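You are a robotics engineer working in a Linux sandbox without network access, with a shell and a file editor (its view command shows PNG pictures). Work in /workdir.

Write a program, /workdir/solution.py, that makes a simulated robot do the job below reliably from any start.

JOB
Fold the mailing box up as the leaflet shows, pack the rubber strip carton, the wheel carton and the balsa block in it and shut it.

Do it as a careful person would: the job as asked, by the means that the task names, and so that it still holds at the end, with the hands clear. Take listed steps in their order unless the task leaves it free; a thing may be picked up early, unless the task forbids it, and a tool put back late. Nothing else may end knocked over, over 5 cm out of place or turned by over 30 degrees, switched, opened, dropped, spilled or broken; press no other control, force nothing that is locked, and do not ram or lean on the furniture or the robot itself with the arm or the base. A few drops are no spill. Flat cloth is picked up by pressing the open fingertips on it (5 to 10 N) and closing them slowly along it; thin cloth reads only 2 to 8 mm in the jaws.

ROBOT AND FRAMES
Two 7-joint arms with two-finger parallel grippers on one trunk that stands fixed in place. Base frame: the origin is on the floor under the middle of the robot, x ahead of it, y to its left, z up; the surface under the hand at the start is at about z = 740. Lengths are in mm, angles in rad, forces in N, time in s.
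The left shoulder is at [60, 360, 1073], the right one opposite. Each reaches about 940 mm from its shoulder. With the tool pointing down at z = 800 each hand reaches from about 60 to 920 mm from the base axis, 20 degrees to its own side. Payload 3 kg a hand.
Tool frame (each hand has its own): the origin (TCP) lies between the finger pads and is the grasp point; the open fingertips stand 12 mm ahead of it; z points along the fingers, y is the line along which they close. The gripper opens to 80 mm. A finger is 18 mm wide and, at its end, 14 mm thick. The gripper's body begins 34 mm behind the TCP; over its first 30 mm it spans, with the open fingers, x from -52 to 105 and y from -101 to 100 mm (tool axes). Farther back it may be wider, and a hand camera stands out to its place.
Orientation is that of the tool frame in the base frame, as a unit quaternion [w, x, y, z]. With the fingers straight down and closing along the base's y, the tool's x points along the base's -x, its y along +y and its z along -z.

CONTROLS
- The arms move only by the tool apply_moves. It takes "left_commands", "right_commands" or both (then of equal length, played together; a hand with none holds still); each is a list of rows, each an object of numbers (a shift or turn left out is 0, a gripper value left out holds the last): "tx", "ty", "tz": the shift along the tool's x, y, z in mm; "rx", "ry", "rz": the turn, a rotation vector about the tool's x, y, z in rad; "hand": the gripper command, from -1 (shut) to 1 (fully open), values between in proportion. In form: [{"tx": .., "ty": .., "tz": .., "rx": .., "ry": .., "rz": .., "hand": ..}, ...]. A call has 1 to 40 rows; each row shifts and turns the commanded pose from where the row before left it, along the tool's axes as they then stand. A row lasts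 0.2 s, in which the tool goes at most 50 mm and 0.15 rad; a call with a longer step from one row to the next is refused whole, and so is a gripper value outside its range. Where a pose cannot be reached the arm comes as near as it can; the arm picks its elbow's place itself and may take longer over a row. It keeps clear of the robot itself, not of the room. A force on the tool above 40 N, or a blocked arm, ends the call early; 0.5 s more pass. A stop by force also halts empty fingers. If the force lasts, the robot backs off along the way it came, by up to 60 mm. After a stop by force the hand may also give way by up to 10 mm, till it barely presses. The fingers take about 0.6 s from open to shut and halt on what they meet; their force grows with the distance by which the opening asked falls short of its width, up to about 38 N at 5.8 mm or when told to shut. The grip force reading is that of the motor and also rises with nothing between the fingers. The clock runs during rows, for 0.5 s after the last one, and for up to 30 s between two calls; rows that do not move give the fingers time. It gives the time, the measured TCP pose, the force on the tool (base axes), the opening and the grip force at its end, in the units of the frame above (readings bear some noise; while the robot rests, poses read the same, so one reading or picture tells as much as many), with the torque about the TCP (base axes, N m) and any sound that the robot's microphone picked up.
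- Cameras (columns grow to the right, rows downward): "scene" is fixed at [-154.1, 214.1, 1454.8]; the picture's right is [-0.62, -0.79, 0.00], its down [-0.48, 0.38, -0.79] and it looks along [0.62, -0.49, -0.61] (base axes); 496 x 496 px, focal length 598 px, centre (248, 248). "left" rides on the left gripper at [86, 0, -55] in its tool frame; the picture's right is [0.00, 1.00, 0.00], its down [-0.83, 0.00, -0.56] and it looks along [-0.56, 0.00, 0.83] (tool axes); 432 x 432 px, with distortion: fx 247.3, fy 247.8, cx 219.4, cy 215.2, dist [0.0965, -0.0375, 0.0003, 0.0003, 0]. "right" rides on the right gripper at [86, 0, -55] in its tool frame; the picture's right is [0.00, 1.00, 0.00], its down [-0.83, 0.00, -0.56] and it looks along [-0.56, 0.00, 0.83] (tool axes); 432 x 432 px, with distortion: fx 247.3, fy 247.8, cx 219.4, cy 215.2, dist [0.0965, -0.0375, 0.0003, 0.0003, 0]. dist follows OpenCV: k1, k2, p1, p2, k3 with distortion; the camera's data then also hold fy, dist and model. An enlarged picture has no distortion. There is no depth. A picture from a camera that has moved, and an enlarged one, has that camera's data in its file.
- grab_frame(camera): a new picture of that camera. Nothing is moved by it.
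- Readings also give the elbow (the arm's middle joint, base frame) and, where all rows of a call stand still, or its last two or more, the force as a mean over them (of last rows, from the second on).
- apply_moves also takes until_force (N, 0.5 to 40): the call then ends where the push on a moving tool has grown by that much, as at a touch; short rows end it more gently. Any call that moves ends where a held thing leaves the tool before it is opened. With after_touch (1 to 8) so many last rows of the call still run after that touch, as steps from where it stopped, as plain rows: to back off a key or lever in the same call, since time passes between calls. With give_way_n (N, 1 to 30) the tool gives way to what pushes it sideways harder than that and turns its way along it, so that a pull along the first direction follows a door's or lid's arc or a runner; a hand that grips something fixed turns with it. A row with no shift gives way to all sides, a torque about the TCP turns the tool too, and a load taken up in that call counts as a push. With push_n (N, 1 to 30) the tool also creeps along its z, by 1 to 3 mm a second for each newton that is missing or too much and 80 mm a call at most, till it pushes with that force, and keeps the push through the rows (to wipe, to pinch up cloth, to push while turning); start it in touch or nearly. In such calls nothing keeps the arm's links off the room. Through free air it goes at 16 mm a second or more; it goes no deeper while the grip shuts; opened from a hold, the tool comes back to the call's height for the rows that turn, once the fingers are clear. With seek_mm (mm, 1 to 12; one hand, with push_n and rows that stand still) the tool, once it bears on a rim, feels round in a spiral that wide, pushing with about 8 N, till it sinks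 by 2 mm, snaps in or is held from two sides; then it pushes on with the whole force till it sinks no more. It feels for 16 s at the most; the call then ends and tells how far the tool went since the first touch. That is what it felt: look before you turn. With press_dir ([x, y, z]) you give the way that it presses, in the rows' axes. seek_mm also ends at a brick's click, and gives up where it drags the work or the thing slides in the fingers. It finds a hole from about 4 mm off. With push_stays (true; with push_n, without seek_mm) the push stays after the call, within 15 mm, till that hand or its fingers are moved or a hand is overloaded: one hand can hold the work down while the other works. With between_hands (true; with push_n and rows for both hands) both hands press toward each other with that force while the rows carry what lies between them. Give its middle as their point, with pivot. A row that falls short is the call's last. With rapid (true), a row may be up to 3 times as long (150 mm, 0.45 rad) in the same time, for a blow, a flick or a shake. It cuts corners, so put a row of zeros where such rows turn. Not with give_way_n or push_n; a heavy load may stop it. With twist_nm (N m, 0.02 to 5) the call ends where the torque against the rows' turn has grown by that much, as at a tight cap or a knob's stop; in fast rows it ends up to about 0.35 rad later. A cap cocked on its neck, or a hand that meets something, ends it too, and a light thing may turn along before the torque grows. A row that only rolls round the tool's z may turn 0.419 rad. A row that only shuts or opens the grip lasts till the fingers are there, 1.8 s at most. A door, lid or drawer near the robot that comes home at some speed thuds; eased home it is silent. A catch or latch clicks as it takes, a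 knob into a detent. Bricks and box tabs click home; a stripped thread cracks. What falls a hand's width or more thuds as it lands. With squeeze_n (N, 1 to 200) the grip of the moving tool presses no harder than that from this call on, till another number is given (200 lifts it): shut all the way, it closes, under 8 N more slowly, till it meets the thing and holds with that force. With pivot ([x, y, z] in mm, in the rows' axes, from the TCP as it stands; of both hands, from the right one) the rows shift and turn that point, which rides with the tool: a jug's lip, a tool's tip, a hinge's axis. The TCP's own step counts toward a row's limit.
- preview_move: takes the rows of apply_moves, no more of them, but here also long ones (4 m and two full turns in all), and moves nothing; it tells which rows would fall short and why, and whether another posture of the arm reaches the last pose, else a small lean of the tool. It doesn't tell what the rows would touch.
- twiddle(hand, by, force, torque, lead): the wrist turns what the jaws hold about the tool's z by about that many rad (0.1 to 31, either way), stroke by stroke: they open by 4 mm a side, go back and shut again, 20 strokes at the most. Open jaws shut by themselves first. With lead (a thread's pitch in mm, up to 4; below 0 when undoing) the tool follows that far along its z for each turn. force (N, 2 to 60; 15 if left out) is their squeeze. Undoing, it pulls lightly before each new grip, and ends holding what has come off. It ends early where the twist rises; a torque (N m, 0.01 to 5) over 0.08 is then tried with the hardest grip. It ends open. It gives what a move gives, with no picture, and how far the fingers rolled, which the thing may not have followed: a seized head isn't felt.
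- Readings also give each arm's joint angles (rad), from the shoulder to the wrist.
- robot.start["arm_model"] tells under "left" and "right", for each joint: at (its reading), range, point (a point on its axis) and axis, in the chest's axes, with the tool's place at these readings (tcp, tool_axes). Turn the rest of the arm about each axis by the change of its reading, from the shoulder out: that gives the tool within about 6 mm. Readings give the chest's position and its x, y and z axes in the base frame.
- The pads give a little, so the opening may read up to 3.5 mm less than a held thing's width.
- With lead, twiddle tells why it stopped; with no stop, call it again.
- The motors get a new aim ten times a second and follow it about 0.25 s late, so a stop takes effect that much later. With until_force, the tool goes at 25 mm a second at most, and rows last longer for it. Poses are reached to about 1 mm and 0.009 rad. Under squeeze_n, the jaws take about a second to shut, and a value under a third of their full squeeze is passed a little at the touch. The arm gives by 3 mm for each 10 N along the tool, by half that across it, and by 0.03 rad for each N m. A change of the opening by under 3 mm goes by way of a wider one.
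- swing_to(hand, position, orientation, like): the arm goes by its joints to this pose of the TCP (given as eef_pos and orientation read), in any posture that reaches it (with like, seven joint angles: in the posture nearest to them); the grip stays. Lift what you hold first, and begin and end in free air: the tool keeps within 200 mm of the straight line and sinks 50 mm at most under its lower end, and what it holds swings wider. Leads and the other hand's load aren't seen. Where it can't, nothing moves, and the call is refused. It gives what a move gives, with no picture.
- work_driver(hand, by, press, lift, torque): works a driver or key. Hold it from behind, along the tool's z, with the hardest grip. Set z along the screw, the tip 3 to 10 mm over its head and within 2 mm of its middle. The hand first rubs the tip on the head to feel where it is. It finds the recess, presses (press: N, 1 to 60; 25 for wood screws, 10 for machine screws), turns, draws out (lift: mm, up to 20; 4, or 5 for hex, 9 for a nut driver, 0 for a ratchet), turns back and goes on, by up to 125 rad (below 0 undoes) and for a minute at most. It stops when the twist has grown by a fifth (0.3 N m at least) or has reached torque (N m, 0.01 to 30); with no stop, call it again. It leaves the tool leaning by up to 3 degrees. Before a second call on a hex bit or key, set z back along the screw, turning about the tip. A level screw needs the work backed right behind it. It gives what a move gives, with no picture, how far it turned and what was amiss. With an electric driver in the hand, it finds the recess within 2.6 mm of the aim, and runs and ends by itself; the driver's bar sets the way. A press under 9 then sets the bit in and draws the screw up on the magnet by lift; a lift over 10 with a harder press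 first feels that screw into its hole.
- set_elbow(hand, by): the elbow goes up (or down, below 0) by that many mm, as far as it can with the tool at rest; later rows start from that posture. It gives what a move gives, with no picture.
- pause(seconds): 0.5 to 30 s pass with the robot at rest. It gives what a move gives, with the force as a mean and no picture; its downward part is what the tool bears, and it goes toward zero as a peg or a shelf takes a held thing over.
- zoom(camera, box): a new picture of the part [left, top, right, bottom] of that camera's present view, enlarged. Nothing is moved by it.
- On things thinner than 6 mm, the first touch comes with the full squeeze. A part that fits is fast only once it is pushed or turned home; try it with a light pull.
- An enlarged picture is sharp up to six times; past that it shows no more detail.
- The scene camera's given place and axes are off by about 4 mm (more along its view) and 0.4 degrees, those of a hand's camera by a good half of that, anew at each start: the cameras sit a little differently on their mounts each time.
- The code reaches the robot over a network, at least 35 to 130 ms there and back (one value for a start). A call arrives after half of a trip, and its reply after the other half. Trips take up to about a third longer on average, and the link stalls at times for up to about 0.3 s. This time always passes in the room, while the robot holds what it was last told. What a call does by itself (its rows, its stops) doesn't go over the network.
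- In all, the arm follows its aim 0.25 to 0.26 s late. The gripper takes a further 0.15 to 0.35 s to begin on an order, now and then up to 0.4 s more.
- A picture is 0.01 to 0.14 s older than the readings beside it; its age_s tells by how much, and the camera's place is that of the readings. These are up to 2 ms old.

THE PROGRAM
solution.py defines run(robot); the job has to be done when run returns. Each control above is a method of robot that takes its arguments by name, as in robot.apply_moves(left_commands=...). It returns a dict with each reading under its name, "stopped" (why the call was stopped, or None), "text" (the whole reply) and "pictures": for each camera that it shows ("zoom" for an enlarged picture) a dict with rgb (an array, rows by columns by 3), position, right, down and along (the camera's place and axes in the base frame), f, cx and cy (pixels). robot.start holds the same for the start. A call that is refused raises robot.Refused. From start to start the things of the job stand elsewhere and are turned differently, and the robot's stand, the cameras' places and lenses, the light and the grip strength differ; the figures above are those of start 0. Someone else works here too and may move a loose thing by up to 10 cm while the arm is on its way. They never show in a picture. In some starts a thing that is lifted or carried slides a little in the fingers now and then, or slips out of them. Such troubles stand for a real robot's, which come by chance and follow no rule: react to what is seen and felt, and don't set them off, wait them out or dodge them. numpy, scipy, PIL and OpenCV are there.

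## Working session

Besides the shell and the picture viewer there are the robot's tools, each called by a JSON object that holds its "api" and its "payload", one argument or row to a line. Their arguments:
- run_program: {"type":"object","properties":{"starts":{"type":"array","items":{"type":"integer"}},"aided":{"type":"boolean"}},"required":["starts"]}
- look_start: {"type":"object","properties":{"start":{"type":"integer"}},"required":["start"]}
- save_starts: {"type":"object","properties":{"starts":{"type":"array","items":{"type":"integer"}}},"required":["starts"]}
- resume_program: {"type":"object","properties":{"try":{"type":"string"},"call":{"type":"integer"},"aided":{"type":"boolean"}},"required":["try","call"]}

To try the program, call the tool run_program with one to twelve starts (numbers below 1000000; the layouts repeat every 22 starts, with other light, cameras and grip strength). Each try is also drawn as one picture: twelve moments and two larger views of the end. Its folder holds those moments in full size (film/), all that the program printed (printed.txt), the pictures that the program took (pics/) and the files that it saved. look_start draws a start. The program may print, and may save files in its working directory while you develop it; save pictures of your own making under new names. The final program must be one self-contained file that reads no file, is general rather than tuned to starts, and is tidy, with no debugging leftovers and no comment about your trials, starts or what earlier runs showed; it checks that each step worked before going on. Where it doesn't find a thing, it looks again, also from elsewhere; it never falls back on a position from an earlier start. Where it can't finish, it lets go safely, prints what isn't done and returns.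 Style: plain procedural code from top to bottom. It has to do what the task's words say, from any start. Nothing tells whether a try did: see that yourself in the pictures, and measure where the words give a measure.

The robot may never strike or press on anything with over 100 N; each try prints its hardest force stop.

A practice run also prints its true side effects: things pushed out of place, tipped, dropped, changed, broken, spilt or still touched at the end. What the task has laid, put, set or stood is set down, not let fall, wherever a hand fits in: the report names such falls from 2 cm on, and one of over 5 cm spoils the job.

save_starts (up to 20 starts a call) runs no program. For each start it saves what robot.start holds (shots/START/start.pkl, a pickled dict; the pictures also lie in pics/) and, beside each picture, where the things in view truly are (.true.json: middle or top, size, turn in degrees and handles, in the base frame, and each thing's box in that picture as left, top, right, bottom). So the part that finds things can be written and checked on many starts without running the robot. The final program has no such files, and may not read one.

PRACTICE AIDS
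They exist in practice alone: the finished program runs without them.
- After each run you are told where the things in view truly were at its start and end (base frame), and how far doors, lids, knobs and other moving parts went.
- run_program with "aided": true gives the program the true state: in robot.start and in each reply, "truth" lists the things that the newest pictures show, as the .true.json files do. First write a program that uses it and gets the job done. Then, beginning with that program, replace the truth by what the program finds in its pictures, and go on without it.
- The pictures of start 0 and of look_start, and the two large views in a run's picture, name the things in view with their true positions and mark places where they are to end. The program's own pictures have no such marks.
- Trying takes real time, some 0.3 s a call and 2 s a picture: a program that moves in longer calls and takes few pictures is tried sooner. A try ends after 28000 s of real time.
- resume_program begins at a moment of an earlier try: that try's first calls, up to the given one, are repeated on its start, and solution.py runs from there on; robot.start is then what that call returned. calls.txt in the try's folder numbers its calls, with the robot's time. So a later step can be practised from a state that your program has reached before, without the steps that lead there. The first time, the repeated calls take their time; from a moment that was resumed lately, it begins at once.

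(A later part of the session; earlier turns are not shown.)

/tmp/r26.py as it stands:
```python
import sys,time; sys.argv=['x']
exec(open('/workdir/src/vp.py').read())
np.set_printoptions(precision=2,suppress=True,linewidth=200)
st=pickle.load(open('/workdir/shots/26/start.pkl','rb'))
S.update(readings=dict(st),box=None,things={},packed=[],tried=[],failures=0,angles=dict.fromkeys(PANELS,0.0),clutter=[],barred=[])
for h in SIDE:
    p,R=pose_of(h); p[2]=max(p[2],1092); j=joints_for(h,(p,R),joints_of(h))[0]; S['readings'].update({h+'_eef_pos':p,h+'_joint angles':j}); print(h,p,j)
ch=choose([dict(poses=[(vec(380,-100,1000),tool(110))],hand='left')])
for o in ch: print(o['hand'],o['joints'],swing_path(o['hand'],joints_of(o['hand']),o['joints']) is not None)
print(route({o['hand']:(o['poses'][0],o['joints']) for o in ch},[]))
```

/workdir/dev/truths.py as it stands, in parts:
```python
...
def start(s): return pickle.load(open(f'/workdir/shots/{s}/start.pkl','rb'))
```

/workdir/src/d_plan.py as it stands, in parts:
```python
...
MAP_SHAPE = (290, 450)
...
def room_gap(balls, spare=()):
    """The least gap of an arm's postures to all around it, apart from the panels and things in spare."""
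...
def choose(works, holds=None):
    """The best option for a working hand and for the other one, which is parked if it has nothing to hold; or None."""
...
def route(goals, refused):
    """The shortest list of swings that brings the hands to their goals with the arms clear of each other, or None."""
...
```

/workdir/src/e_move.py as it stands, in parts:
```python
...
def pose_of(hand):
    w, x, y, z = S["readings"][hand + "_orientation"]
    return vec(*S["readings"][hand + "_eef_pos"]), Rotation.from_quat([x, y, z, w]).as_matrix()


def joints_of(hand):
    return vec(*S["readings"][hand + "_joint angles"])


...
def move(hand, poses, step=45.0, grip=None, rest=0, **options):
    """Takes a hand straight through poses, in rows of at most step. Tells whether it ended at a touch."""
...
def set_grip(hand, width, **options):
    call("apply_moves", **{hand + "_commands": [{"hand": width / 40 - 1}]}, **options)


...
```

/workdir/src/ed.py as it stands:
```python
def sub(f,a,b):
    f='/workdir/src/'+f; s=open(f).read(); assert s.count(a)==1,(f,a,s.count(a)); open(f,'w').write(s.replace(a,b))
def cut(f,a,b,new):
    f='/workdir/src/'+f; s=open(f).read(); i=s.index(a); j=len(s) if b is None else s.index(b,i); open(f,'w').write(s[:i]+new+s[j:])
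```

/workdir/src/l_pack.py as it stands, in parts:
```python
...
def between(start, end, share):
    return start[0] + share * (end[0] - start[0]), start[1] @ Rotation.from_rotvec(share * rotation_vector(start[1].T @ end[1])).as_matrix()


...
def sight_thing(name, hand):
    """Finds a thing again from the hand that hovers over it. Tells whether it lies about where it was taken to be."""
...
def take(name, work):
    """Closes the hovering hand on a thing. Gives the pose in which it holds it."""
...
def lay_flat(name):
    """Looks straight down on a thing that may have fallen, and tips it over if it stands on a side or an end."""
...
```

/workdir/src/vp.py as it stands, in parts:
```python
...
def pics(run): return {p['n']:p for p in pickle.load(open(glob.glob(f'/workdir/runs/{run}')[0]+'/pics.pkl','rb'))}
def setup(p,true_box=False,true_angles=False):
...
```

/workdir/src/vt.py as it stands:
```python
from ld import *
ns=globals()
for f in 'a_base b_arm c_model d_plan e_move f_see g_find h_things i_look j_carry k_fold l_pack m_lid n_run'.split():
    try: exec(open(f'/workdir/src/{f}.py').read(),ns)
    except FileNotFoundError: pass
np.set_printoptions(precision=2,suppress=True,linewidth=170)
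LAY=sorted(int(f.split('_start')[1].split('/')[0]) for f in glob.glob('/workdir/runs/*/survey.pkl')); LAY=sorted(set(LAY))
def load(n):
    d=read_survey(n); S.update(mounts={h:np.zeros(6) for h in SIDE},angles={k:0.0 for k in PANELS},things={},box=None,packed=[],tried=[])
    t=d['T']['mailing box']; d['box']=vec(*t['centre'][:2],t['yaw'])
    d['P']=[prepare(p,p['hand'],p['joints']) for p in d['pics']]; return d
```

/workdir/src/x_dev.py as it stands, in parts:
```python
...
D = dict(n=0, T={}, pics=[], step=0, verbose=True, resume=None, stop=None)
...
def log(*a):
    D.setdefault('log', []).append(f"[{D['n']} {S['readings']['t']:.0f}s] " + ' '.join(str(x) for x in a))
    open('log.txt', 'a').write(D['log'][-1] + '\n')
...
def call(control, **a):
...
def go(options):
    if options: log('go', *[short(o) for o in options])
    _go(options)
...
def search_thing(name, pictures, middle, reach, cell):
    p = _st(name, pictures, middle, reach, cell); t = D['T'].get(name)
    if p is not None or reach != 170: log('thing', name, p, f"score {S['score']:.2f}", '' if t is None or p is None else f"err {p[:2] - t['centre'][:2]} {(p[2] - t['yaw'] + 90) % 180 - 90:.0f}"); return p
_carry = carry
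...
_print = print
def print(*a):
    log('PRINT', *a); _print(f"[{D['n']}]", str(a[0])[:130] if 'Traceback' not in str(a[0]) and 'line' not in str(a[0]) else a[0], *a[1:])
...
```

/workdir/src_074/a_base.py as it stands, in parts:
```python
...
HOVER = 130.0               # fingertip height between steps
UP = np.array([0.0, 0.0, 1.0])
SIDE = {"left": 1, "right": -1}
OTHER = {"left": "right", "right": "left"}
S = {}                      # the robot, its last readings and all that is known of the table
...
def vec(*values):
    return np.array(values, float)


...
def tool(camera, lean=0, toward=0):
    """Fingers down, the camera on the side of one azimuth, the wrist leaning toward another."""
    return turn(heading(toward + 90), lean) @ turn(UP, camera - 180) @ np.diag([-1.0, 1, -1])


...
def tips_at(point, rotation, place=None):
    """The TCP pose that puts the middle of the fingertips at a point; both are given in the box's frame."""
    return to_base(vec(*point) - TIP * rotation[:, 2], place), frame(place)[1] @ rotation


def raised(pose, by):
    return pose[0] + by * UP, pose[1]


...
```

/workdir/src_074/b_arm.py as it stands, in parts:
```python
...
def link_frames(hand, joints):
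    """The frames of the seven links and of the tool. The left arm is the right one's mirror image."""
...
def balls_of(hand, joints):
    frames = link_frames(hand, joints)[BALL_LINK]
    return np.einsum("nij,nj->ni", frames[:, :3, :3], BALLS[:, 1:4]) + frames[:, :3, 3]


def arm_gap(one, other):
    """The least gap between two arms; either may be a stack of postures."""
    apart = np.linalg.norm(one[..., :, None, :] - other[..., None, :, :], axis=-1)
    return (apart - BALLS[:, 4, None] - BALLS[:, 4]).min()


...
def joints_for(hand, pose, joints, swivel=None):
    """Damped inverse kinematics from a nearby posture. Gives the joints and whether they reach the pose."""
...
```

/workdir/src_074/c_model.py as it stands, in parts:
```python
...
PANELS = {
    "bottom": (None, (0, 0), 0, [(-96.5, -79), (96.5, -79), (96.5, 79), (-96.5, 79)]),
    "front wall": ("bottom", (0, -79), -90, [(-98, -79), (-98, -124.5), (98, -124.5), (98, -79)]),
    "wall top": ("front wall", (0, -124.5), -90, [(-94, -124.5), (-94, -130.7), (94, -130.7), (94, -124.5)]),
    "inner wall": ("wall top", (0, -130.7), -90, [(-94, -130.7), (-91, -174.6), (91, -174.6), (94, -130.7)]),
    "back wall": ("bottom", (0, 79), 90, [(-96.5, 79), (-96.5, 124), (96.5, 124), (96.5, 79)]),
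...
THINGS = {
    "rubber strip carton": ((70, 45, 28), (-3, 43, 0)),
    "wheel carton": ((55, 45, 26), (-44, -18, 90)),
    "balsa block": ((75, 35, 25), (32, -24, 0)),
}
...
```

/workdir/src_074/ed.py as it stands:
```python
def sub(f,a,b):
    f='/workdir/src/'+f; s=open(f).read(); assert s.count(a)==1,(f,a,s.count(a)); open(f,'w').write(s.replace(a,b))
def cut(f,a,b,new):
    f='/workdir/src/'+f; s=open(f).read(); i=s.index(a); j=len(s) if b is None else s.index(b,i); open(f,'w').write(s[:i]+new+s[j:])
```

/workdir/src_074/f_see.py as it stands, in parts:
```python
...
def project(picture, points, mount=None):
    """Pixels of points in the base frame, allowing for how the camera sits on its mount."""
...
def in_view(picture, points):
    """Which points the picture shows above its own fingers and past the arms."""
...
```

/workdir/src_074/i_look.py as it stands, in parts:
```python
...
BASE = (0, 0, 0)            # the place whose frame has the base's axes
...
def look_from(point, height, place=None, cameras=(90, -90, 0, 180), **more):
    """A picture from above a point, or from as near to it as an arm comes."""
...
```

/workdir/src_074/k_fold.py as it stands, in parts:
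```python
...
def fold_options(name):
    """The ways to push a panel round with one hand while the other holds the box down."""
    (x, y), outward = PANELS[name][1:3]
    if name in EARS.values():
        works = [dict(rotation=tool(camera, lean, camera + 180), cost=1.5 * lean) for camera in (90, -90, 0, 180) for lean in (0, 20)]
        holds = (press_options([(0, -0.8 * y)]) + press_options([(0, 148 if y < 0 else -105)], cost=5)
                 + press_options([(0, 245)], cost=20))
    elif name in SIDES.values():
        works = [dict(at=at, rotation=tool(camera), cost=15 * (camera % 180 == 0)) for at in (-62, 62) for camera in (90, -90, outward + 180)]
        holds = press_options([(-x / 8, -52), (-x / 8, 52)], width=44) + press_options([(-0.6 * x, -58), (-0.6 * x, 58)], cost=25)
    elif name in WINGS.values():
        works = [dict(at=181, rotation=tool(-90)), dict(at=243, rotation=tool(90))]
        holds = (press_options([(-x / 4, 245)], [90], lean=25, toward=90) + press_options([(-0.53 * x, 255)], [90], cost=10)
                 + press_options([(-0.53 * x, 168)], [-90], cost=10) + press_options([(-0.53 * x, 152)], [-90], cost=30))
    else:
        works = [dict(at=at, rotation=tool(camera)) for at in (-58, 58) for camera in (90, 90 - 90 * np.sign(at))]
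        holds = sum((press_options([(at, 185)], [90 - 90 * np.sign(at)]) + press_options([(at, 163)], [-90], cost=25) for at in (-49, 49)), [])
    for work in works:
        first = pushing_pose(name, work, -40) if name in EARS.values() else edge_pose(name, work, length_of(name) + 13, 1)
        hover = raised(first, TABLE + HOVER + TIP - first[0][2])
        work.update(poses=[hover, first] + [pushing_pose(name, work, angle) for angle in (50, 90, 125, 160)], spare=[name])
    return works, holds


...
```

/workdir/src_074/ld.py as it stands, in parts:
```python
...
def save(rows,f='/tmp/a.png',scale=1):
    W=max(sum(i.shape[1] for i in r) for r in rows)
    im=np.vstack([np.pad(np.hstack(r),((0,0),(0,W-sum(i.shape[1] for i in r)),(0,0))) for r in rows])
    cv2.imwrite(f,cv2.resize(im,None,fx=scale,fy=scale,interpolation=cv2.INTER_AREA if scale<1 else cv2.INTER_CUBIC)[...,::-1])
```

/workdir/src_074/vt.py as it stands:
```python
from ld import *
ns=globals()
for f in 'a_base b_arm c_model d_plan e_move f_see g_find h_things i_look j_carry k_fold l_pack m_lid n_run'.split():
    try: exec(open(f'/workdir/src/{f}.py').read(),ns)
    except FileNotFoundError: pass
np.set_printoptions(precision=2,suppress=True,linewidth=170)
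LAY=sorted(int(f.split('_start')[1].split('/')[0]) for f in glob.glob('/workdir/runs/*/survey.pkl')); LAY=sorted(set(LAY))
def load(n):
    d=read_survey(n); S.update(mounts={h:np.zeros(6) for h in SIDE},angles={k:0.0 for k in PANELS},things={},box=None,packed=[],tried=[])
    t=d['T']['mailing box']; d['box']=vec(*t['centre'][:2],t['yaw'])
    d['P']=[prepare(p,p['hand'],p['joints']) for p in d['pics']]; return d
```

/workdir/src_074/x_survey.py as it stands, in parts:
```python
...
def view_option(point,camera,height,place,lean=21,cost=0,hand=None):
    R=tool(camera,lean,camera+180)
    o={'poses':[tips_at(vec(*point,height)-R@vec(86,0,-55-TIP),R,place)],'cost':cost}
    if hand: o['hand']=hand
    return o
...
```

```bash
cd /workdir/src; cat >> /tmp/r26.py <<'EOF'
_sp=swing_path
def swing_path(h,a,b):
    r=_sp(h,a,b); path=np.array([balls_of(h,j) for j in np.linspace(a,b,20)]); t=path[:,-1]
    print(h,t[0].round(),t[-1].round(),r is not None,'minz',t[:,2].min().round(),'room',round(room_gap(path)),round(room_gap(path[[0,-1]])), 'gap', round(arm_gap(path,balls_of(OTHER[h],joints_of(OTHER[h])))))
    return r
route({o['hand']:(o['poses'][0],o['joints']) for o in ch},[])
EOF
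python3 /tmp/r26.py | cut -c1-150 | sed -n 6,30p
```

```text
right [ 440. -519. 1092.] [ 383. -495. 1092.] True minz 1092.0 room 115 115 gap 255
left [ 484.  -33. 1092.] [ 462.  283. 1136.] True minz 1092.0 room 169 169 gap 255
right [ 440. -519. 1092.] [ 440. -519. 1152.] True minz 1092.0 room 164 164 gap 255
right [ 440. -519. 1092.] [ 440. -560. 1136.] True minz 1092.0 room 158 158 gap 255
right [ 440. -519. 1092.] [ 440. -600. 1120.] True minz 1092.0 room 155 155 gap 255
left [ 484.  -33. 1092.] [ 440.  600. 1120.] True minz 1092.0 room 156 156 gap 255
left [ 484.  -33. 1092.] [ 420.   26. 1092.] True minz 1092.0 room 180 180 gap 252
left [ 484.  -33. 1092.] [ 380. -100. 1000.] False minz 953.0 room 162 162 gap 211
left [ 484.  -33. 1092.] [ 380. -100. 1080.] False minz 986.0 room 161 162 gap 187
left [ 484.  -33. 1092.] [ 332.  -31. 1020.] False minz 930.0 room 155 155 gap 255
left [ 484.  -33. 1092.] [ 484.  -33. 1152.] True minz 1092.0 room 169 169 gap 224
right [ 440. -519. 1092.] [ 440. -600. 1120.] False minz 907.0 room 143 143 gap 223
right [ 440. -519. 1092.] [ 440. -600. 1120.] False minz 923.0 room 152 152 gap 229
right [ 440. -519. 1092.] [ 440. -600. 1150.] False minz 935.0 room 153 153 gap 226
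right [ 440. -519. 1092.] [ 440. -600. 1120.] False minz 930.0 room 159 159 gap 230
right [ 440. -519. 1092.] [ 440. -600. 1180.] False minz 946.0 room 154 154 gap 223
right [ 440. -519. 1092.] [ 383. -564. 1120.] False minz 891.0 room 130 133 gap 227
left [ 484.  -33. 1092.] [ 410.  250. 1100.] False minz 922.0 room 141 149 gap 255
left [ 484.  -33. 1092.] [ 440.  600. 1120.] False minz 959.0 room 152 153 gap 255
left [ 484.  -33. 1092.] [ 440.  600. 1120.] False minz 970.0 room 158 159 gap 255
right [ 383. -495. 1092.] [ 440. -600. 1120.] False minz 901.0 room 115 115 gap 204
right [ 383. -495. 1092.] [ 440. -600. 1120.] False minz 919.0 room 115 115 gap 211
right [ 383. -495. 1092.] [ 440. -600. 1150.] False minz 932.0 room 115 115 gap 206
left [ 462.  283. 1136.] [ 380. -100. 1000.] False minz 945.0 room 162 162 gap 214
right [ 383. -495. 1092.] [ 440. -600. 1180.] False minz 947.0 room 115 115 gap 201
```

```bash
cd /workdir/src; cat > /tmp/r0.py <<'EOF'
import sys,time; sys.argv=['x']
exec(open('/workdir/src/vp.py').read())
out=[]
for f in sorted(glob.glob('/workdir/shots/*/start.pkl'),key=lambda f:int(f.split('/')[-2])):
    st=pickle.load(open(f,'rb'))
    S.update(readings=dict(st),box=None,things={},packed=[],tried=[],barred=[],failures=0,angles=dict.fromkeys(PANELS,0.0),clutter=[(275, np.zeros(MAP_SHAPE))])
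    for h in SIDE:
        p,R=pose_of(h); p[2]=max(p[2],1092); j=joints_for(h,(p,R),joints_of(h))[0]; S['readings'].update({h+'_eef_pos':p,h+'_joint angles':j})
    ch=choose([view_option((560, 230), 90, 560, BASE, hand="left")], [view_option((560, -270), -90, 560, BASE, hand="right")])
    r=route({o['hand']:(o['poses'][0],o['joints']) for o in ch},[])
    J={h:joints_of(h) for h in SIDE}; dip=0
    for h,pose,j in r or []:
        t=swing_path(h,J[h],j)[:,-1,2]; dip=max(dip,min(t[0],t[-1])-t.min()); J[h]=j
    out.append(f"{f.split('/')[-2]}:{len(r) if r else 'NONE'}/{dip:.0f}/{joints_of('left')[1]:.1f},{joints_of('right')[1]:.1f}")
print(' '.join(out)); print([(o['poses'][0][0].round(),o['joints'].round(2)) for o in ch])
EOF
python3 /tmp/r0.py
```

```text
0:2/39/0.3,-0.5 1:3/25/0.1,-0.4 2:2/35/-0.5,0.1 3:3/27/-0.1,-0.3 4:2/40/0.1,-0.5 5:2/35/-0.0,0.0 6:2/38/-0.1,-0.5 7:2/31/-0.4,0.2 8:3/29/-0.1,-0.2 9:3/31/-0.1,-0.1 10:2/40/0.3,-0.5 11:3/30/-0.3,-0.2 12:2/38/0.2,-0.5 13:2/40/-0.1,-0.1 14:2/35/-0.2,-0.0 15:2/38/-0.4,-0.1 16:2/36/-0.3,0.0 17:3/30/-0.3,-0.1 18:2/39/0.1,-0.5 19:2/40/0.0,-0.1 20:2/39/0.1,-0.5 21:2/32/-0.2,0.2 22:2/37/0.1,-0.6 23:3/30/-0.3,-0.4 24:3/31/-0.1,-0.2 25:2/38/-0.2,-0.1 26:3/26/0.1,-0.4 27:2/31/-0.1,0.1 28:2/40/0.1,-0.5 29:2/37/-0.4,-0.0 30:2/38/-0.3,-0.1 31:2/34/-0.4,0.1 32:2/36/0.5,-0.6 33:2/30/-0.1,0.3 34:2/26/-0.0,-0.8 35:3/30/-0.3,-0.4 36:2/40/-0.3,-0.1 37:2/37/-0.4,-0.0 38:3/24/-0.5,-0.3 39:2/32/-0.3,0.1 40:2/37/0.5,-0.5 41:2/37/-0.2,-0.0 42:2/38/0.1,-0.5 43:2/38/-0.1,-0.0 44:2/36/0.1,-0.6 45:2/34/0.1,0.1 46:2/35/-0.1,0.0 47:3/30/-0.2,-0.2 48:2/39/0.1,-0.5 49:3/30/-0.3,-0.2 50:2/28/0.1,-0.8 51:2/39/-0.3,-0.1 52:2/34/-0.1,0.1 53:3/30/-0.3,-0.1 54:3/23/0.2,-0.4 55:2/36/-0.2,0.0 56:2/15/0.5,-0.9 57:2/37/-0.4,-0.0 58:2/38/-0.6,-0.0 59:2/38/0.0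,-0.0 60:3/31/-0.2,-0.3 61:3/30/-0.4,-0.2
[(array([ 560.,  169., 1218.]), array([-0.86,  0.48,  1.68,  1.62, -0.73,  1.85, -0.78])), (array([ 560., -209., 1218.]), array([-1.05,  0.49,  1.8 ,  1.69, -0.74,  1.82, -0.83]))]
```

```bash
cd /workdir/src; cat > /tmp/x_tip.py <<'EOF'

def job_steps():
    return [("tip " + n + " " + m, tip_test, n, m) for n, m in (("wheel carton", 0), ("rubber strip carton", 90), ("wheel carton", 90), ("rubber strip carton", 0), ("balsa block", 90))]
def tr(name):
    t = D['T'][name]; return f"true {t['centre']} yaw {t['yaw']} tilt {t.get('tilt')}"
def tip_test(name, mode):
    if S['failures']: return
    D['verbose'] = False
    if name in S['sizes']: lay_flat(name)
    opts = []
    L, W, H = THINGS[name][0]
    for cam in (mode, mode + 180):
        g = tips_at(3 * UP, tool(cam), S['things'][name]); end = tips_at(vec(0, 0, 48), tool(cam, 80, cam + 180), S['things'][name])
        opts.append(dict(poses=[raised(g, HOVER), g, raised(g, 70), between(raised(g, 70), raised(end, 30), 0.5), raised(end, 30), end], point=3 * UP, rotation=tool(cam), across=L if mode else W, opening=80 if mode else W + 20, spare=[name]))
    ch = choose(opts)
    if not ch: _print('no posture', name, mode); return
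    go(ch); w = ch[0]; h = w['hand']; sight_thing(name, h); take(name, w)
    move(h, w['poses'][2:], step=25); set_grip(h, 80); call('pause', seconds=1)
    p, R = S['aim'][h]; move(h, [(p - 50 * R[:, 2] + 5 * UP, R), (p - 50 * R[:, 2] + 110 * UP, R), w['poses'][0]])
    S['sizes'][name] = THINGS[name][0]; D['verbose'] = True
    look_from(S['things'][name][:2], 300, BASE); _print(name, mode, 'dropped', tr(name))
    lay_flat(name); _print('   after', S['sizes'][name], S['things'][name], tr(name))
EOF
python3 - <<'EOF'
exec(open('ed.py').read())
sub('x_dev.py','''log('thing', name, p, f"score {S['score']:.2f}",''','''log('thing', name, p, f"score {S['score']:.2f}", S['sizes'].get(name, ''), t and name in S['sizes'] and f"z {t['centre'][2]}" or '',''')
EOF
./mkd /tmp/x_tip.py
```

```text
(no output)
```

{"api": "run_program", "payload": {
  "starts": [24,31],
  "aided": true
}}

```text
start 24: the program ran to its end; ended at 48 s after 22 calls; force stops 0; side effects: none; picture: runs/077_start24/film.png
truly, at the start (base frame, mm): mailing box middle [524.0, 206.0, 741.0], turned 15.0 degrees; rubber strip carton middle [699.0, -30.0, 754.0], turned 109.0 degrees; mailing box inside top [523.0, 208.0, 743.0], turned 15.0 degrees; wheel carton middle [518.0, -177.0, 753.0], turned -87.0 degrees; balsa block middle [470.0, -57.0, 752.0], turned -93.0 degrees; mailing box right back ear middle [613.0, 334.0, 741.0], turned to 0.0 degrees (shut 90.0, open 0.0); mailing box back wall middle [498.0, 305.0, 741.0], turned to -0.0 degrees (shut 90.0, open 0.0); mailing box right side middle [639.0, 236.0, 741.0], turned to 0.0 degrees (shut 90.0, open 0.0); mailing box right lid wing middle [579.0, 429.0, 741.0], turned to 0.0 degrees (shut 90.0, open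 0.0); mailing box lid middle [474.0, 398.0, 741.0], turned to 0.0 degrees (shut 90.0, open 0.0); mailing box left back ear middle [383.0, 275.0, 741.0], turned to 0.0 degrees (shut 90.0, open 0.0); mailing box right front ear middle [665.0, 135.0, 741.0], turned to -0.0 degrees (shut 90.0, open 0.0); mailing box front wall middle [549.0, 108.0, 741.0], turned to -0.0 degrees (shut 90.0, open 0.0); polishing cloth middle [493.0, -311.0, 754.0], its own corners [[381.0, -238.0, 755.0], [408.0, -325.0, 741.0], [607.0, -332.0, 741.0], [552.0, -223.0, 741.0]], 38% lying open; mailing box left side middle [408.0, 177.0, 741.0], turned to 0.0 degrees (shut 90.0, open 0.0); mailing box left lid wing middle [367.0, 374.0, 741.0], turned to 0.0 degrees (shut 90.0, open 0.0)
truly, at the end (base frame, mm): mailing box middle [524.0, 206.0, 741.0], turned 15.0 degrees; rubber strip carton middle [699.0, -30.0, 754.0], turned 109.0 degrees; mailing box inside top [523.0, 208.0, 743.0], turned 15.0 degrees; wheel carton middle [518.0, -177.0, 753.0], turned -87.0 degrees; balsa block middle [470.0, -57.0, 752.0], turned -93.0 degrees; dust cover middle [487.0, -512.0, 760.0], its own corners [[569.0, -440.0, 743.0], [596.0, -522.0, 741.0], [381.0, -551.0, 743.0], [507.0, -434.0, 741.0]], 25% lying open; mailing box inner wall middle [562.0, 58.0, 741.0], turned to 0.0 degrees (shut 90.0, open 0.0)
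truly, parts that move: mailing box right back ear turns from 90 (shut) to 0 (open) degrees: 0 at the start, 0 to 0 on the way, 0 at the end; mailing box back wall turns from 90 (shut) to 0 (open) degrees: -0 at the start, -0 to -0 on the way, -0 at the end; mailing box right side turns from 90 (shut) to 0 (open) degrees: 0 at the start, 0 to 0 on the way, 0 at the end; mailing box right lid wing turns from 90 (shut) to 0 (open) degrees: 0 at the start, 0 to 0 on the way, 0 at the end; mailing box lid turns from 90 (shut) to 0 (open) degrees: 0 at the start, 0 to 0 on the way, 0 at the end; mailing box left back ear turns from 90 (shut) to 0 (open) degrees: 0 at the start, 0 to 0 on the way, 0 at the end; mailing box right front ear turns from 90 (shut) to 0 (open) degrees: -0 at the start, -0 to -0 on the way, -0 at the end; mailing box front wall turns from 90 (shut) to 0 (open) degrees: -0 at the start, -0 to -0 on the way, -0 at the end
[22] Traceback (most recent call last):
  File "solution.py", line 1794, in run
    if D['resume'] is None: _run(robot)
                            ~~~~^^^^^^^
  File "solution.py", line 1714, in run
    steps = job_steps() if attempt("find the box and the things", survey) else [("the whole job", None)]
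            ~~~~~~~~~^^
  File "solution.py", line 1809, in job_steps
    return [("tip " + n + " " + m, tip_test, n, m) for n, m in (("wheel carton", 0), ("rubber strip carton", 90), ("wheel carton", 90), ("rubber strip carton", 0), ("balsa block", 90))]
             ~~~~~~~~~~~~~~~~~^~~
TypeError: can only concatenate str (not "int") to str

t 47.6

start 31: the program ran to its end; ended at 50 s after 23 calls; force stops 0; side effects: none; picture: runs/077_start31/film.png
truly, at the start (base frame, mm): mailing box middle [555.0, 170.0, 741.0], turned -6.0 degrees; rubber strip carton middle [435.0, -98.0, 754.0], turned -69.0 degrees; mailing box inside top [555.0, 172.0, 743.0], turned -6.0 degrees; wheel carton middle [573.0, -171.0, 753.0], turned 136.0 degrees; balsa block middle [555.0, -82.0, 752.0], turned 163.0 degrees; mailing box left back ear middle [446.0, 283.0, 741.0], turned to 0.0 degrees (shut 90.0, open 0.0); mailing box back wall middle [565.0, 271.0, 741.0], turned to -0.0 degrees (shut 90.0, open 0.0); mailing box left lid wing middle [466.0, 381.0, 741.0], turned to 0.0 degrees (shut 90.0, open 0.0); mailing box lid middle [574.0, 367.0, 741.0], turned to 0.0 degrees (shut 90.0, open 0.0); mailing box left side middle [436.0, 182.0, 741.0], turned to 0.0 degrees (shut 90.0, open 0.0); mailing box lid flap middle [583.0, 459.0, 741.0], turned to 0.0 degrees (shut 90.0, open 0.0); mailing box right back ear middle [683.0, 259.0, 741.0], turned to 0.0 degrees (shut 90.0, open 0.0); mailing box right lid wing middle [683.0, 359.0, 741.0], turned to 0.0 degrees (shut 90.0, open 0.0); mailing box left front ear middle [426.0, 78.0, 741.0], turned to -0.0 degrees (shut 90.0, open 0.0); mailing box right side middle [673.0, 158.0, 741.0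], turned to 0.0 degrees (shut 90.0, open 0.0); mailing box front wall middle [544.0, 69.0, 741.0], turned to -0.0 degrees (shut 90.0, open 0.0)
truly, at the end (base frame, mm): mailing box middle [555.0, 170.0, 741.0], turned -6.0 degrees; rubber strip carton middle [435.0, -98.0, 754.0], turned -69.0 degrees; mailing box inside top [555.0, 172.0, 743.0], turned -6.0 degrees; wheel carton middle [573.0, -171.0, 753.0], turned 136.0 degrees; balsa block middle [555.0, -82.0, 752.0], turned 163.0 degrees; dust cover middle [437.0, -562.0, 760.0], its own corners [[519.0, -490.0, 743.0], [546.0, -572.0, 741.0], [331.0, -601.0, 743.0], [457.0, -484.0, 741.0]], 25% lying open; polishing cloth middle [443.0, -361.0, 754.0], its own corners [[332.0, -288.0, 755.0], [358.0, -375.0, 741.0], [558.0, -382.0, 741.0], [502.0, -273.0, 741.0]], 38% lying open; mailing box inner wall middle [539.0, 18.0, 741.0], turned to 0.0 degrees (shut 90.0, open 0.0)
truly, parts that move: mailing box left back ear turns from 90 (shut) to 0 (open) degrees: 0 at the start, 0 to 0 on the way, 0 at the end; mailing box back wall turns from 90 (shut) to 0 (open) degrees: -0 at the start, -0 to -0 on the way, -0 at the end; mailing box left lid wing turns from 90 (shut) to 0 (open) degrees: 0 at the start, 0 to 0 on the way, 0 at the end; mailing box lid turns from 90 (shut) to 0 (open) degrees: 0 at the start, 0 to 0 on the way, 0 at the end; mailing box left side turns from 90 (shut) to 0 (open) degrees: 0 at the start, 0 to 0 on the way, 0 at the end; mailing box lid flap turns from 90 (shut) to 0 (open) degrees: 0 at the start, 0 to 0 on the way, 0 at the end; mailing box right back ear turns from 90 (shut) to 0 (open) degrees: 0 at the start, 0 to 0 on the way, 0 at the end; mailing box right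 lid wing turns from 90 (shut) to 0 (open) degrees: 0 at the start, 0 to 0 on the way, 0 at the end
[23] Traceback (most recent call last):
  File "solution.py", line 1794, in run
    if D['resume'] is None: _run(robot)
                            ~~~~^^^^^^^
  File "solution.py", line 1714, in run
    steps = job_steps() if attempt("find the box and the things", survey) else [("the whole job", None)]
            ~~~~~~~~~^^
  File "solution.py", line 1809, in job_steps
    return [("tip " + n + " " + m, tip_test, n, m) for n, m in (("wheel carton", 0), ("rubber strip carton", 90), ("wheel carton", 90), ("rubber strip carton", 0), ("balsa block", 90))]
             ~~~~~~~~~~~~~~~~~^~~
TypeError: can only concatenate str (not "int") to str

t 49.9
```

```bash
cd /workdir/src; sed -i 's/"tip " + n + " " + m/f"tip {n} {m}"/' /tmp/x_tip.py; ./mkd /tmp/x_tip.py
```

```text
(no output)
```

{"api": "run_program", "payload": {
  "starts": [31],
  "aided": true
}}

```text
start 31: the program ran to its end; ended at 360 s after 131 calls; force stops 0; side effects: none; picture: runs/078_start31/film.png
truly, at the start (base frame, mm): mailing box middle [555.0, 170.0, 741.0], turned -6.0 degrees; rubber strip carton middle [435.0, -98.0, 754.0], turned -69.0 degrees; mailing box inside top [555.0, 172.0, 743.0], turned -6.0 degrees; wheel carton middle [573.0, -171.0, 753.0], turned 136.0 degrees; balsa block middle [555.0, -82.0, 752.0], turned 163.0 degrees; mailing box left back ear middle [446.0, 283.0, 741.0], turned to 0.0 degrees (shut 90.0, open 0.0); mailing box back wall middle [565.0, 271.0, 741.0], turned to -0.0 degrees (shut 90.0, open 0.0); mailing box left lid wing middle [466.0, 381.0, 741.0], turned to 0.0 degrees (shut 90.0, open 0.0); mailing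 box lid middle [574.0, 367.0, 741.0], turned to 0.0 degrees (shut 90.0, open 0.0); mailing box left side middle [436.0, 182.0, 741.0], turned to 0.0 degrees (shut 90.0, open 0.0); mailing box lid flap middle [583.0, 459.0, 741.0], turned to 0.0 degrees (shut 90.0, open 0.0); mailing box right back ear middle [683.0, 259.0, 741.0], turned to 0.0 degrees (shut 90.0, open 0.0); mailing box right lid wing middle [683.0, 359.0, 741.0], turned to 0.0 degrees (shut 90.0, open 0.0); mailing box left front ear middle [426.0, 78.0, 741.0], turned to -0.0 degrees (shut 90.0, open 0.0); mailing box right side middle [673.0, 158.0, 741.0], turned to 0.0 degrees (shut 90.0, open 0.0); mailing box front wall middle [544.0, 69.0, 741.0], turned to -0.0 degrees (shut 90.0, open 0.0)
truly, at the end (base frame, mm): mailing box middle [555.0, 170.0, 741.0], turned -6.0 degrees; rubber strip carton middle [393.0, -74.0, 754.0], turned 114.0 degrees; mailing box inside top [555.0, 172.0, 743.0], turned -6.0 degrees; wheel carton middle [566.0, -158.0, 753.0], turned 125.0 degrees; balsa block middle [555.0, -82.0, 752.0], turned 163.0 degrees; dust cover middle [437.0, -562.0, 760.0], its own corners [[519.0, -490.0, 743.0], [546.0, -572.0, 741.0], [331.0, -601.0, 743.0], [457.0, -484.0, 741.0]], 25% lying open; propeller unit middle [611.0, 600.0, 771.0], turned -90.0 degrees; fuselage middle [693.0, 750.0, 797.0], turned -90.0 degrees; mailing box lid flap middle [583.0, 459.0, 741.0], turned to 0.0 degrees (shut 90.0, open 0.0); wing pylon middle [675.0, 628.0, 756.0], turned -90.0 degrees; thumb nut middle [675.0, 572.0, 751.0], turned 90.0 degrees; polishing cloth middle [443.0, -361.0, 754.0], its own corners [[332.0, -288.0, 755.0], [358.0, -375.0, 741.0], [558.0, -382.0, 741.0],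 [502.0, -273.0, 741.0]], 38% lying open; mailing box left lid wing middle [466.0, 381.0, 741.0], turned to 0.0 degrees (shut 90.0, open 0.0)
truly, parts that move: mailing box left back ear turns from 90 (shut) to 0 (open) degrees: 0 at the start, 0 to 0 on the way, 0 at the end; mailing box back wall turns from 90 (shut) to 0 (open) degrees: -0 at the start, -0 to -0 on the way, -0 at the end; mailing box left lid wing turns from 90 (shut) to 0 (open) degrees: 0 at the start, 0 to 0 on the way, 0 at the end; mailing box lid turns from 90 (shut) to 0 (open) degrees: 0 at the start, 0 to 0 on the way, 0 at the end; mailing box left side turns from 90 (shut) to 0 (open) degrees: 0 at the start, 0 to 0 on the way, 0 at the end; mailing box lid flap turns from 90 (shut) to 0 (open) degrees: 0 at the start, 0 to 0 on the way, 0 at the end; mailing box right back ear turns from 90 (shut) to 0 (open) degrees: 0 at the start, 0 to 0 on the way, 0 at the end; mailing box right lid wing turns from 90 (shut) to 0 (open) degrees: 0 at the start, 0 to 0 on the way, 0 at the end
wheel carton 0 dropped true [562.0, -163.0, 767.0] yaw 46.0 tilt 90
   after (55, 45, 26) [ 564. -158.  124.] true [566.0, -158.0, 753.0] yaw 125.0 tilt 0
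rubber strip carton 90 dropped true [414.0, -103.0, 762.0] yaw -66.0 tilt 90
   after (70, 45, 28) [ 402. -108.  112.] true [401.0, -109.0, 754.0] yaw -68.0 tilt 180
no posture wheel carton 90
rubber strip carton 0 dropped true [398.0, -90.0, 775.0] yaw -153.0 tilt 90
   after (70, 45, 28) [394. -74. 112.] true [393.0, -74.0, 754.0] yaw 114.0 tilt 0
no posture balsa block 90
[131] The box is packed and shut.
t 359.5
```

```bash
cd /workdir/src; grep "thing\|PRINT\|STOP" ../runs/078_start31/log.txt | tail -32 | cut -c1-150; python3 - <<'EOF'
import sys; sys.argv=['x']
exec(open('vp.py').read())
B=pics('078_start31'); ims=[]
for n,p in B.items():
    t=p['T']['rubber strip carton']
    if t.get('tilt') in (90,180) and len(ims)<8:
        P=setup(p); c=vec(*t['centre']); r=45
        if in_view(P,c[None])[0] and np.linalg.norm(P['position']-c)<330:
            u,v=project(P,c[None])[0].round().astype(int); im=cv2.copyMakeBorder(p['rgb'],r,r,r,r,cv2.BORDER_CONSTANT)[v:v+2*r,u:u+2*r]
            ims.append(cv2.resize(im,(180,180),interpolation=cv2.INTER_CUBIC))
save([ims])
EOF
```

```text
[0 0s] ===== 0 find the box and the things
[20 33s] thing rubber strip carton [ 436. -100.  288.] score 0.64   err [ 1. -2.] -3
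[20 33s] thing wheel carton [ 572. -172.  136.] score 0.33   err [-1. -1.] 0
[20 33s] thing balsa block [556. -84. 160.] score 0.70   err [ 1. -2.] -3
[23 46s] thing rubber strip carton [ 436. -100.  288.] score 0.66   err [ 1. -2.] -3
[23 46s] thing wheel carton [ 572. -172.  136.] score 0.37   err [-1. -1.] 0
[23 46s] thing balsa block [556. -84. 160.] score 0.69   err [ 1. -2.] -3
[23 46s] done find the box and the things cpu 14  box off [0.5 0.4] yaw -0.2 z 0 tilt 0
[26 60s] thing wheel carton [ 574. -174.  136.] score 0.73   err [ 1. -3.] 0
[39 95s] thing wheel carton [ 562. -164.   48.] score 0.83 (45, 26, 55) z 767.0 err [ 0. -1.] 2
[42 107s] thing wheel carton [ 562. -162.   48.] score 0.79 (45, 26, 55) z 767.0 err [0. 1.] 2
[46 122s] STOP apply_moves stopped in row 10 (right hand): the force on the tool changed by as much as was asked; the commanded pose now 
[56 138s] thing wheel carton [ 564. -158.  124.] score 0.64 (55, 45, 26) z 753.0 err [-2.  0.] -1
[58 142s] thing rubber strip carton [436. -98. 292.] score 0.86   err [1. 0.] 1
[71 176s] thing rubber strip carton [ 414. -102.  112.] score 0.77 (70, 28, 45) z 762.0 err [0. 1.] -2
[74 188s] thing rubber strip carton [ 414. -104.  112.] score 0.86 (70, 28, 45) z 762.0 err [ 0. -1.] -2
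[78 204s] STOP apply_moves stopped in row 13 (left hand): the force on the tool changed by as much as was asked; the commanded pose now l
[90 232s] thing rubber strip carton [ 402. -108.  112.] score 0.93 (70, 45, 28) z 754.0 err [1. 1.] 0
[92 238s] thing wheel carton [ 566. -158.  124.] score 0.74 (55, 45, 26) z 753.0 err [0. 0.] -1
[94 244s] thing rubber strip carton [ 402. -110.  112.] score 0.85 (70, 45, 28) z 754.0 err [ 1. -1.] 0
[97 255s] thing rubber strip carton [ 402. -114.  116.] score 0.51 (70, 45, 28) z 754.0 err [ 1. -5.] 4
[110 292s] thing rubber strip carton [398. -92.  24.] score 0.93 (45, 28, 70) z 775.0 err [ 0. -2.] -3
[113 305s] thing rubber strip carton [398. -90.  24.] score 0.93 (45, 28, 70) z 775.0 err [0. 0.] -3
[117 320s] STOP apply_moves stopped in row 6 (right hand): the force on the tool changed by as much as was asked; the commanded pose now l
[127 340s] thing rubber strip carton [392. -76. 112.] score 0.99 (70, 45, 28) z 754.0 err [-1. -2.] -2
[130 352s] thing rubber strip carton [394. -74. 112.] score 0.92 (70, 45, 28) z 754.0 err [1. 0.] -2
[131 360s] PRINT The box is packed and shut.
```

View /tmp/a.png

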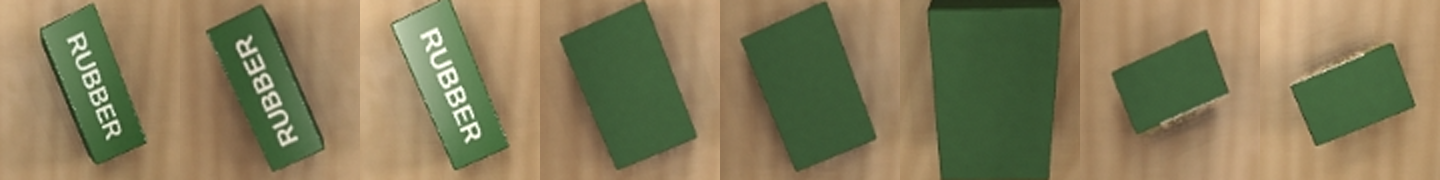

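```bash
cd /workdir/src; for a in "43 118 125" "22 117 124" "38 113 131"; do set -- $a; echo "--- $1"; ./lg 074_start$1 $2 $3 | cut -c1-150 | grep -v PRINT; grep "^\[$(($2-4))\|^\[$(($2-3))\|^\[$(($2-5))\|^\[$(($2-6))" ../runs/074_start$1/log.txt | grep " go " | cut -c1-60; done; grep -h "STOP.*limit" ../runs/074_start{43,22}/printed.txt ../runs/074_start43/log.txt | cut -c1-300; grep -h "limit" ../runs/074_start43/printed.txt | cut -c1-400
```

```text
--- 43
119 fit 1.0 (54, 54) moved [0.2 0.7 -0.1] [-0.3 -0.5] yaw 0.1
120 l [2 149 7] F [0 0 0] w 20 | o [-1 0 0] | LS79 RS83 LF90 LB-7 | [0 0] yaw 0
121 l [-1 147 3] F [0 3 6] w 20 | o [0 0 -1] | | [0 0] yaw 0
122 l [-1 147 3] F [-2 2 19] w 20 | o [0 0 0] | | [0 0] yaw 0
123 r [133 -117 20] F [1 0 -1] w 0 | o [-2 1 18] | | [0 0] yaw 0
124 STOP apply_moves stopped in row 21 (left hand): the force on the tool passed its limit at 40 N (the readings are from after the
124 r [64 -87 36] F [-1 0 -1] w 0 | o [-1 -1 1] | RF77 FW-3 | [-9 14] yaw -2 z 2 tilt 1
[112 217s] go l90@0,45 r-
[115 224s] go r0 l90@0,148
--- 22
117 l [0 149 5] F [0 0 0] w 20 | o [0 0 -1] | LS84 RS85 LF-5 RF-9 LB-5 RB-9 | [1 0] yaw 0
118 l [0 147 3] F [0 0 2] w 20 | o [0 -1 0] | | [1 0] yaw 0
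119 l [0 146 3] F [1 1 13] w 20 | o [0 0 1] | | [2 -1] yaw 0
120 l [0 146 3] F [0 -1 16] w 20 | o [0 1 0] | | [2 -1] yaw 0
121 l [0 146 3] F [0 0 20] w 20 | o [0 -1 -1] | | [2 -1] yaw 0
122 r [-134 -118 25] F [0 1 0] w 0 | o [0 2 20] | | [2 -1] yaw 0
123 STOP apply_moves stopped in row 19 (left hand): the force on the tool passed its limit at 40 N (the readings are from after the
123 r [-62 -98 34] F [0 -1 1] w 0 | o [1 0 0] | LS92 LF11 | [30 22] yaw 8
[112 208s] go r-180 l90@0,148
--- 38
113 l [0 147 3] F [-1 3 10] w 20 | o [-1 1 0] | LS80 RS84 LF90 RF-5 LB-7 RB-5 | [-1 0] yaw 0
114 l [0 146 3] F [3 0 16] w 20 | o [-1 0 0] | | [-1 0] yaw 0
115 l [0 146 3] F [0 2 23] w 20 | o [0 0 -1] | | [-1 0] yaw 0
116 l [0 146 3] F [0 -2 15] w 20 | o [1 1 -1] | | [-1 0] yaw 0
117 l [0 146 3] F [1 -1 19] w 20 | o [-1 1 0] | | [-1 0] yaw 0
118 r [133 -116 23] F [0 0 0] w 0 | o [1 -2 18] | | [-1 0] yaw 0
119 STOP apply_moves stopped in row 20 (left hand): the force on the tool passed its limit at 40 N (the readings are from after the
119 r [63 -87 38] F [1 2 0] w 0 | o [1 3 6] | RS86 RF53 LB-5 FW-3 | [-14 30] yaw -1 tilt 1
121 r [60 -92 132] F [0 0 -1] w 0 | o [0 0 4] | RS84 RF39 | [-14 30] yaw -2 tilt 1
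123 l [0 150 130] F [0 0 0] w 20 | o [1 0 -1] | LF89 | [-14 30] yaw -2 tilt 1
123 go l90@0,45 r-
126 fit 0.58 (65, 113) moved [-20.3 0.4 -1.3] [0.4 16.4] yaw -0.5 tilt 1
126 go r0@0,150 l-
130 fit 0.95 (311, 327) moved [-0.8 -0.6 -0.6] [0.4 -0.8] yaw -0.4 tilt 1
130 fit 0.95 (312, 327) moved [11. 10.6 -1.4] [0.4 -0.8] yaw -0.4 tilt 1
130 fit 0.95 (312, 327) moved [-11.7 -9. -1.4] [0.4 -0.8] yaw -0.4 tilt 1
130 fit 0.5 (162, 323) moved [3.2 -26.3 -1.5] [0.7 -8.] yaw -0.3 tilt 1
130 go l90 r-90@0,245
131 REFUSED swing_to it found no way there; nothing moved
131 REFUSED swing_to it found no way there; nothing moved
[107 212s] go r0 l90@0,148
[124 243s] STOP apply_moves stopped in row 21 (left hand): the force on the tool passed its limit at 40 N (the readings are from after the
```

```bash
cd /workdir/src; cat > /tmp/st.py <<'EOF'
import glob,re,sys,collections
C=collections.defaultdict(list)
for f in sorted(glob.glob('/workdir/runs/07[24]_*/log.txt')):
    step=None; cur=None
    for l in open(f):
        if '=====' in l: step=l.split('=====')[1].strip().split(' ',1)[1]
        if step and 'ear' in step:
            m=re.search(r'go (\w)(-?\d+) (\w)(-?\d+)@(\S+)',l)
            if m: cur=[step.split('the ')[1],m.group(2).replace('-180','180'),m.group(5),f.split('/')[-2][:3]+'_'+f.split('/')[-2][-2:],None]
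            a=re.search(r'\| (LS\d+ RS\d+)',l)
            if cur and a and cur[4] is None: cur[4]=a.group(1)
            if cur and ('limit at 40' in l or 'does not stay' in l or ' done ' in l):
                side=re.search(r'%sS(\d+)'%cur[0][0].upper(),cur[4] or 'LS0 RS0').group(1)
                cam=int(cur[1]); cam={90:'+y',-90:'-y'}.get(cam) or ('in' if (cam==0)==(cur[0][0]=='l') else 'out')
                C[cur[0].split()[1],cam,cur[2]].append(side+('' if ' done ' in l else '!'+cur[3])); cur=None
for k in sorted(C): print(k,' '.join(C[k]))
EOF
python3 /tmp/st.py
```

```text
('back', '+y', '0,-105') 79 79 79 78 78 79 80 76 79 78 78 78 79
('back', '+y', '0,-60') 78 78 85 80 79 77 85 81 80 79 78 84!074_35 80 80 84 80 76
('back', '-y', '0,245') 79 80 78 80
('back', 'in', '0,-105') 76 78 76 84 76 79 78 82
('back', 'out', '0,-105') 82 80 83
('front', '+y', '0,148') 84 84 84 83 82 84 84 84 84
('front', '+y', '0,245') 83 85
('front', '-y', '0,148') 85 84 85 84 85 84 84 84 85 84 84 85 84 85
('front', '-y', '0,60') 85 84 84
('front', 'in', '0,148') 84 84 82 84 83 85 81 83 82
('front', 'out', '0,148') 82!072_23 81 84!072_28 83!072_32 84 84 84 83 84!074_22 82 84!074_24 84!074_26 83!074_28 85 84!074_38 84 83 83!074_43
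```

```bash
cd /workdir/src; cat > /tmp/st2.py <<'EOF'
import sys; sys.argv=['x']
exec(open('/workdir/src/vp.py').read())
import re
for f in sorted(glob.glob('/workdir/runs/07[24]_*/log.txt')):
    run=f.split('/')[-2]; A=None; step=None; cur=None; lines=open(f).readlines()
    for l in lines:
        if '=====' in l: step=l.split('=====')[1].strip().split(' ',1)[1]
        if step and 'ear' in step:
            m=re.search(r'\[(\d+) .*go (\w)(-?\d+) (\w)(-?\d+)@(\S+)',l)
            if m: cur=(int(m.group(1)),m.group(2),int(m.group(3)))
            if cur and ('limit at 40' in l or 'does not stay' in l or ' done ' in l):
                A=A or pics(run); p=A[min(n for n in A if n>cur[0] and A[n]['hand'][0]==cur[1])]
                R=link_frames(p['hand'],p['joints'][p['hand']])[7]; lean=np.degrees(np.arccos(-R[2,2]))
                cam={90:'+y',-90:'-y'}.get(cur[2]) or ('in' if (cur[2]==0)==('left' in step) else 'out')
                if cam=='out' or lean>5: print(step.split()[-2],cam,round(lean),'ok' if ' done ' in l else 'FAIL',end=' | ')
                cur=None
EOF
python3 /tmp/st2.py
```

```text
front out 20 FAIL | front out 20 ok | front out 20 FAIL | front +y 20 ok | front out 20 FAIL | front +y 20 ok | front out 0 ok | front out 0 ok | front out 0 ok | back out 0 ok | front out 20 ok | front out 20 FAIL | front +y 20 ok | front out 20 ok | front out 20 FAIL | front out 20 FAIL | front +y 20 ok | front out 20 FAIL | front +y 20 ok | back out 20 ok | front out 0 ok | front out 20 FAIL | front out 20 ok | back out 20 ok | front out 0 ok | front out 20 FAIL | 
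```

```bash
cd /workdir/src; python3 - <<'EOF'
exec(open('ed.py').read())
sub('k_fold.py','''        works = [dict(rotation=tool(camera, lean, camera + 180), cost=1.5 * lean) for camera in (90, -90, 0, 180) for lean in (0, 20)]
''','''        works = [dict(rotation=tool(camera)) for camera in (90, -90, 0, 180)]
        works += [dict(rotation=tool(toward + 180, 20, toward), cost=30) for toward in (outward, PANELS[PANELS[name][0]][2])]
''')
EOF
./lg 074_start26 23 30 | cut -c1-150 | grep -v PRINT; echo; ./lg 074_start26 84 94 | cut -c1-150 | grep -v PRINT; echo; ./lg 074_start35 412 423 | cut -c1-150| grep -v PRINT; echo; ./lg 074_start38 275 286 | cut -c1-130
```

```text
27 fit 0.92 (110, 119) moved [0.7 -0.2 -0.1] [-0.4 0.5] yaw 0.3
28 r [-13 -52 7] F [0 0 1] w 44 | o [1 1 0] | | [0 0] yaw 0
29 STOP apply_moves stopped in row 5 (right hand): the force on the tool passed its limit at 40 N (the readings are from after the
29 r [-12 -52 3] F [0 -1 0] w 44 | o [0 0 0] | | [0 0] yaw 0

84 fit 0.91 (83, 91) moved [0.6 -0.4 -0.] [-0.4 0.2] yaw -0.1
85 r [12 -53 7] F [0 -1 0] w 44 | o [0 0 0] | RS83 | [0 0] yaw 0
86 r [12 -52 3] F [-1 -2 5] w 44 | o [1 0 -1] | | [0 1] yaw 0
87 r [12 -52 3] F [-1 -3 17] w 44 | o [0 0 1] | | [0 1] yaw 0
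88 l [-168 61 4] F [0 0 -1] w 0 | o [-1 -3 16] | | [0 1] yaw 0
89 l [-163 62 3] F [-1 -1 0] w 0 | o [-1 -4 18] | | [0 1] yaw 0
90 l [-158 62 1] F [0 0 0] w 0 | o [-2 -3 17] | | [0 1] yaw 0
91 l [-155 61 1] F [-2 -2 0] w 0 | o [-2 -2 18] | | [0 1] yaw 0
92 l [-153 62 1] F [-6 2 1] w 0 | o [0 -3 18] | | [1 0] yaw 0
93 STOP apply_moves stopped in row 3 (right hand): the force on the tool passed its limit at 40 N (the readings are from after the
93 l [-152 63 1] F [0 0 0] w 0 | o [0 0 -1] | | [5 0] yaw -1

412 r [-49 185 3] F [-1 -1 19] w 20 | o [0 0 0] | LS90 RS90 LF90 RF90 LB96 RB95 FW89 WT80 IW99 LW98 RW98 | [0 1] yaw 0
413 l [57 336 5] F [0 -1 1] w 0 | o [-1 -1 20] | | [0 1] yaw 0
414 l [57 332 3] F [-1 0 -1] w 0 | o [-1 -1 20] | | [0 1] yaw 0
415 l [58 327 0] F [0 1 1] w 0 | o [-2 -1 19] | | [0 1] yaw 0
416 l [58 323 0] F [0 0 0] w 0 | o [-2 -1 19] | | [0 1] yaw 0
417 l [59 321 1] F [2 8 0] w 0 | o [-1 -2 19] | | [-1 0] yaw 0
418 l [60 316 15] F [3 8 -1] w 0 | o [-2 -4 21] | FL24 | [-3 -2] yaw -1
419 l [57 326 18] F [0 1 0] w 0 | o [-2 -6 20] | FL12 | [-3 -2] yaw -1
420 l [58 337 4] F [0 1 0] w 0 | o [-1 -4 19] | | [-3 -2] yaw -1
421 l [59 333 3] F [-1 0 0] w 0 | o [-1 -2 20] | | [-3 -2] yaw -1
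422 STOP apply_moves stopped in row 3 (left hand): the force on the tool passed its limit at 40 N (the readings are from after the
422 l [58 326 0] F [0 -1 0] w 1 | o [-1 0 2] | | [-3 -2] yaw -1

277 thing rubber strip carton [836. 184. 188.] score 0.78 err [0. 0.] 0
278 l [278 -210 36] F [0 0 0] w 65 | o [0 0 1] | LS89 RS91 LF90 RF90 LB95 RB95 FW89 WT82 IW97 | [2 1] yaw 0
279 l [280 -209 8] F [0 0 1] w 65 | o [0 0 0] | | [2 1] yaw 0
280 l [279 -209 8] F [0 0 0] w 0 | o [1 1 0] | | [2 1] yaw 0
280 PRINT pack the rubber strip carton: the rubber strip carton is not between the fingers
282 l [280 -210 131] F [1 -1 0] w 0 | o [0 0 0] | | [2 1] yaw 0
282 go r0@0,45 l-
286 fit 0.96 (175, 183) moved [-0.5 1.5 -0.] [1.1 -0.9] yaw -0.0
286 go l-180@-7,0 r-
```

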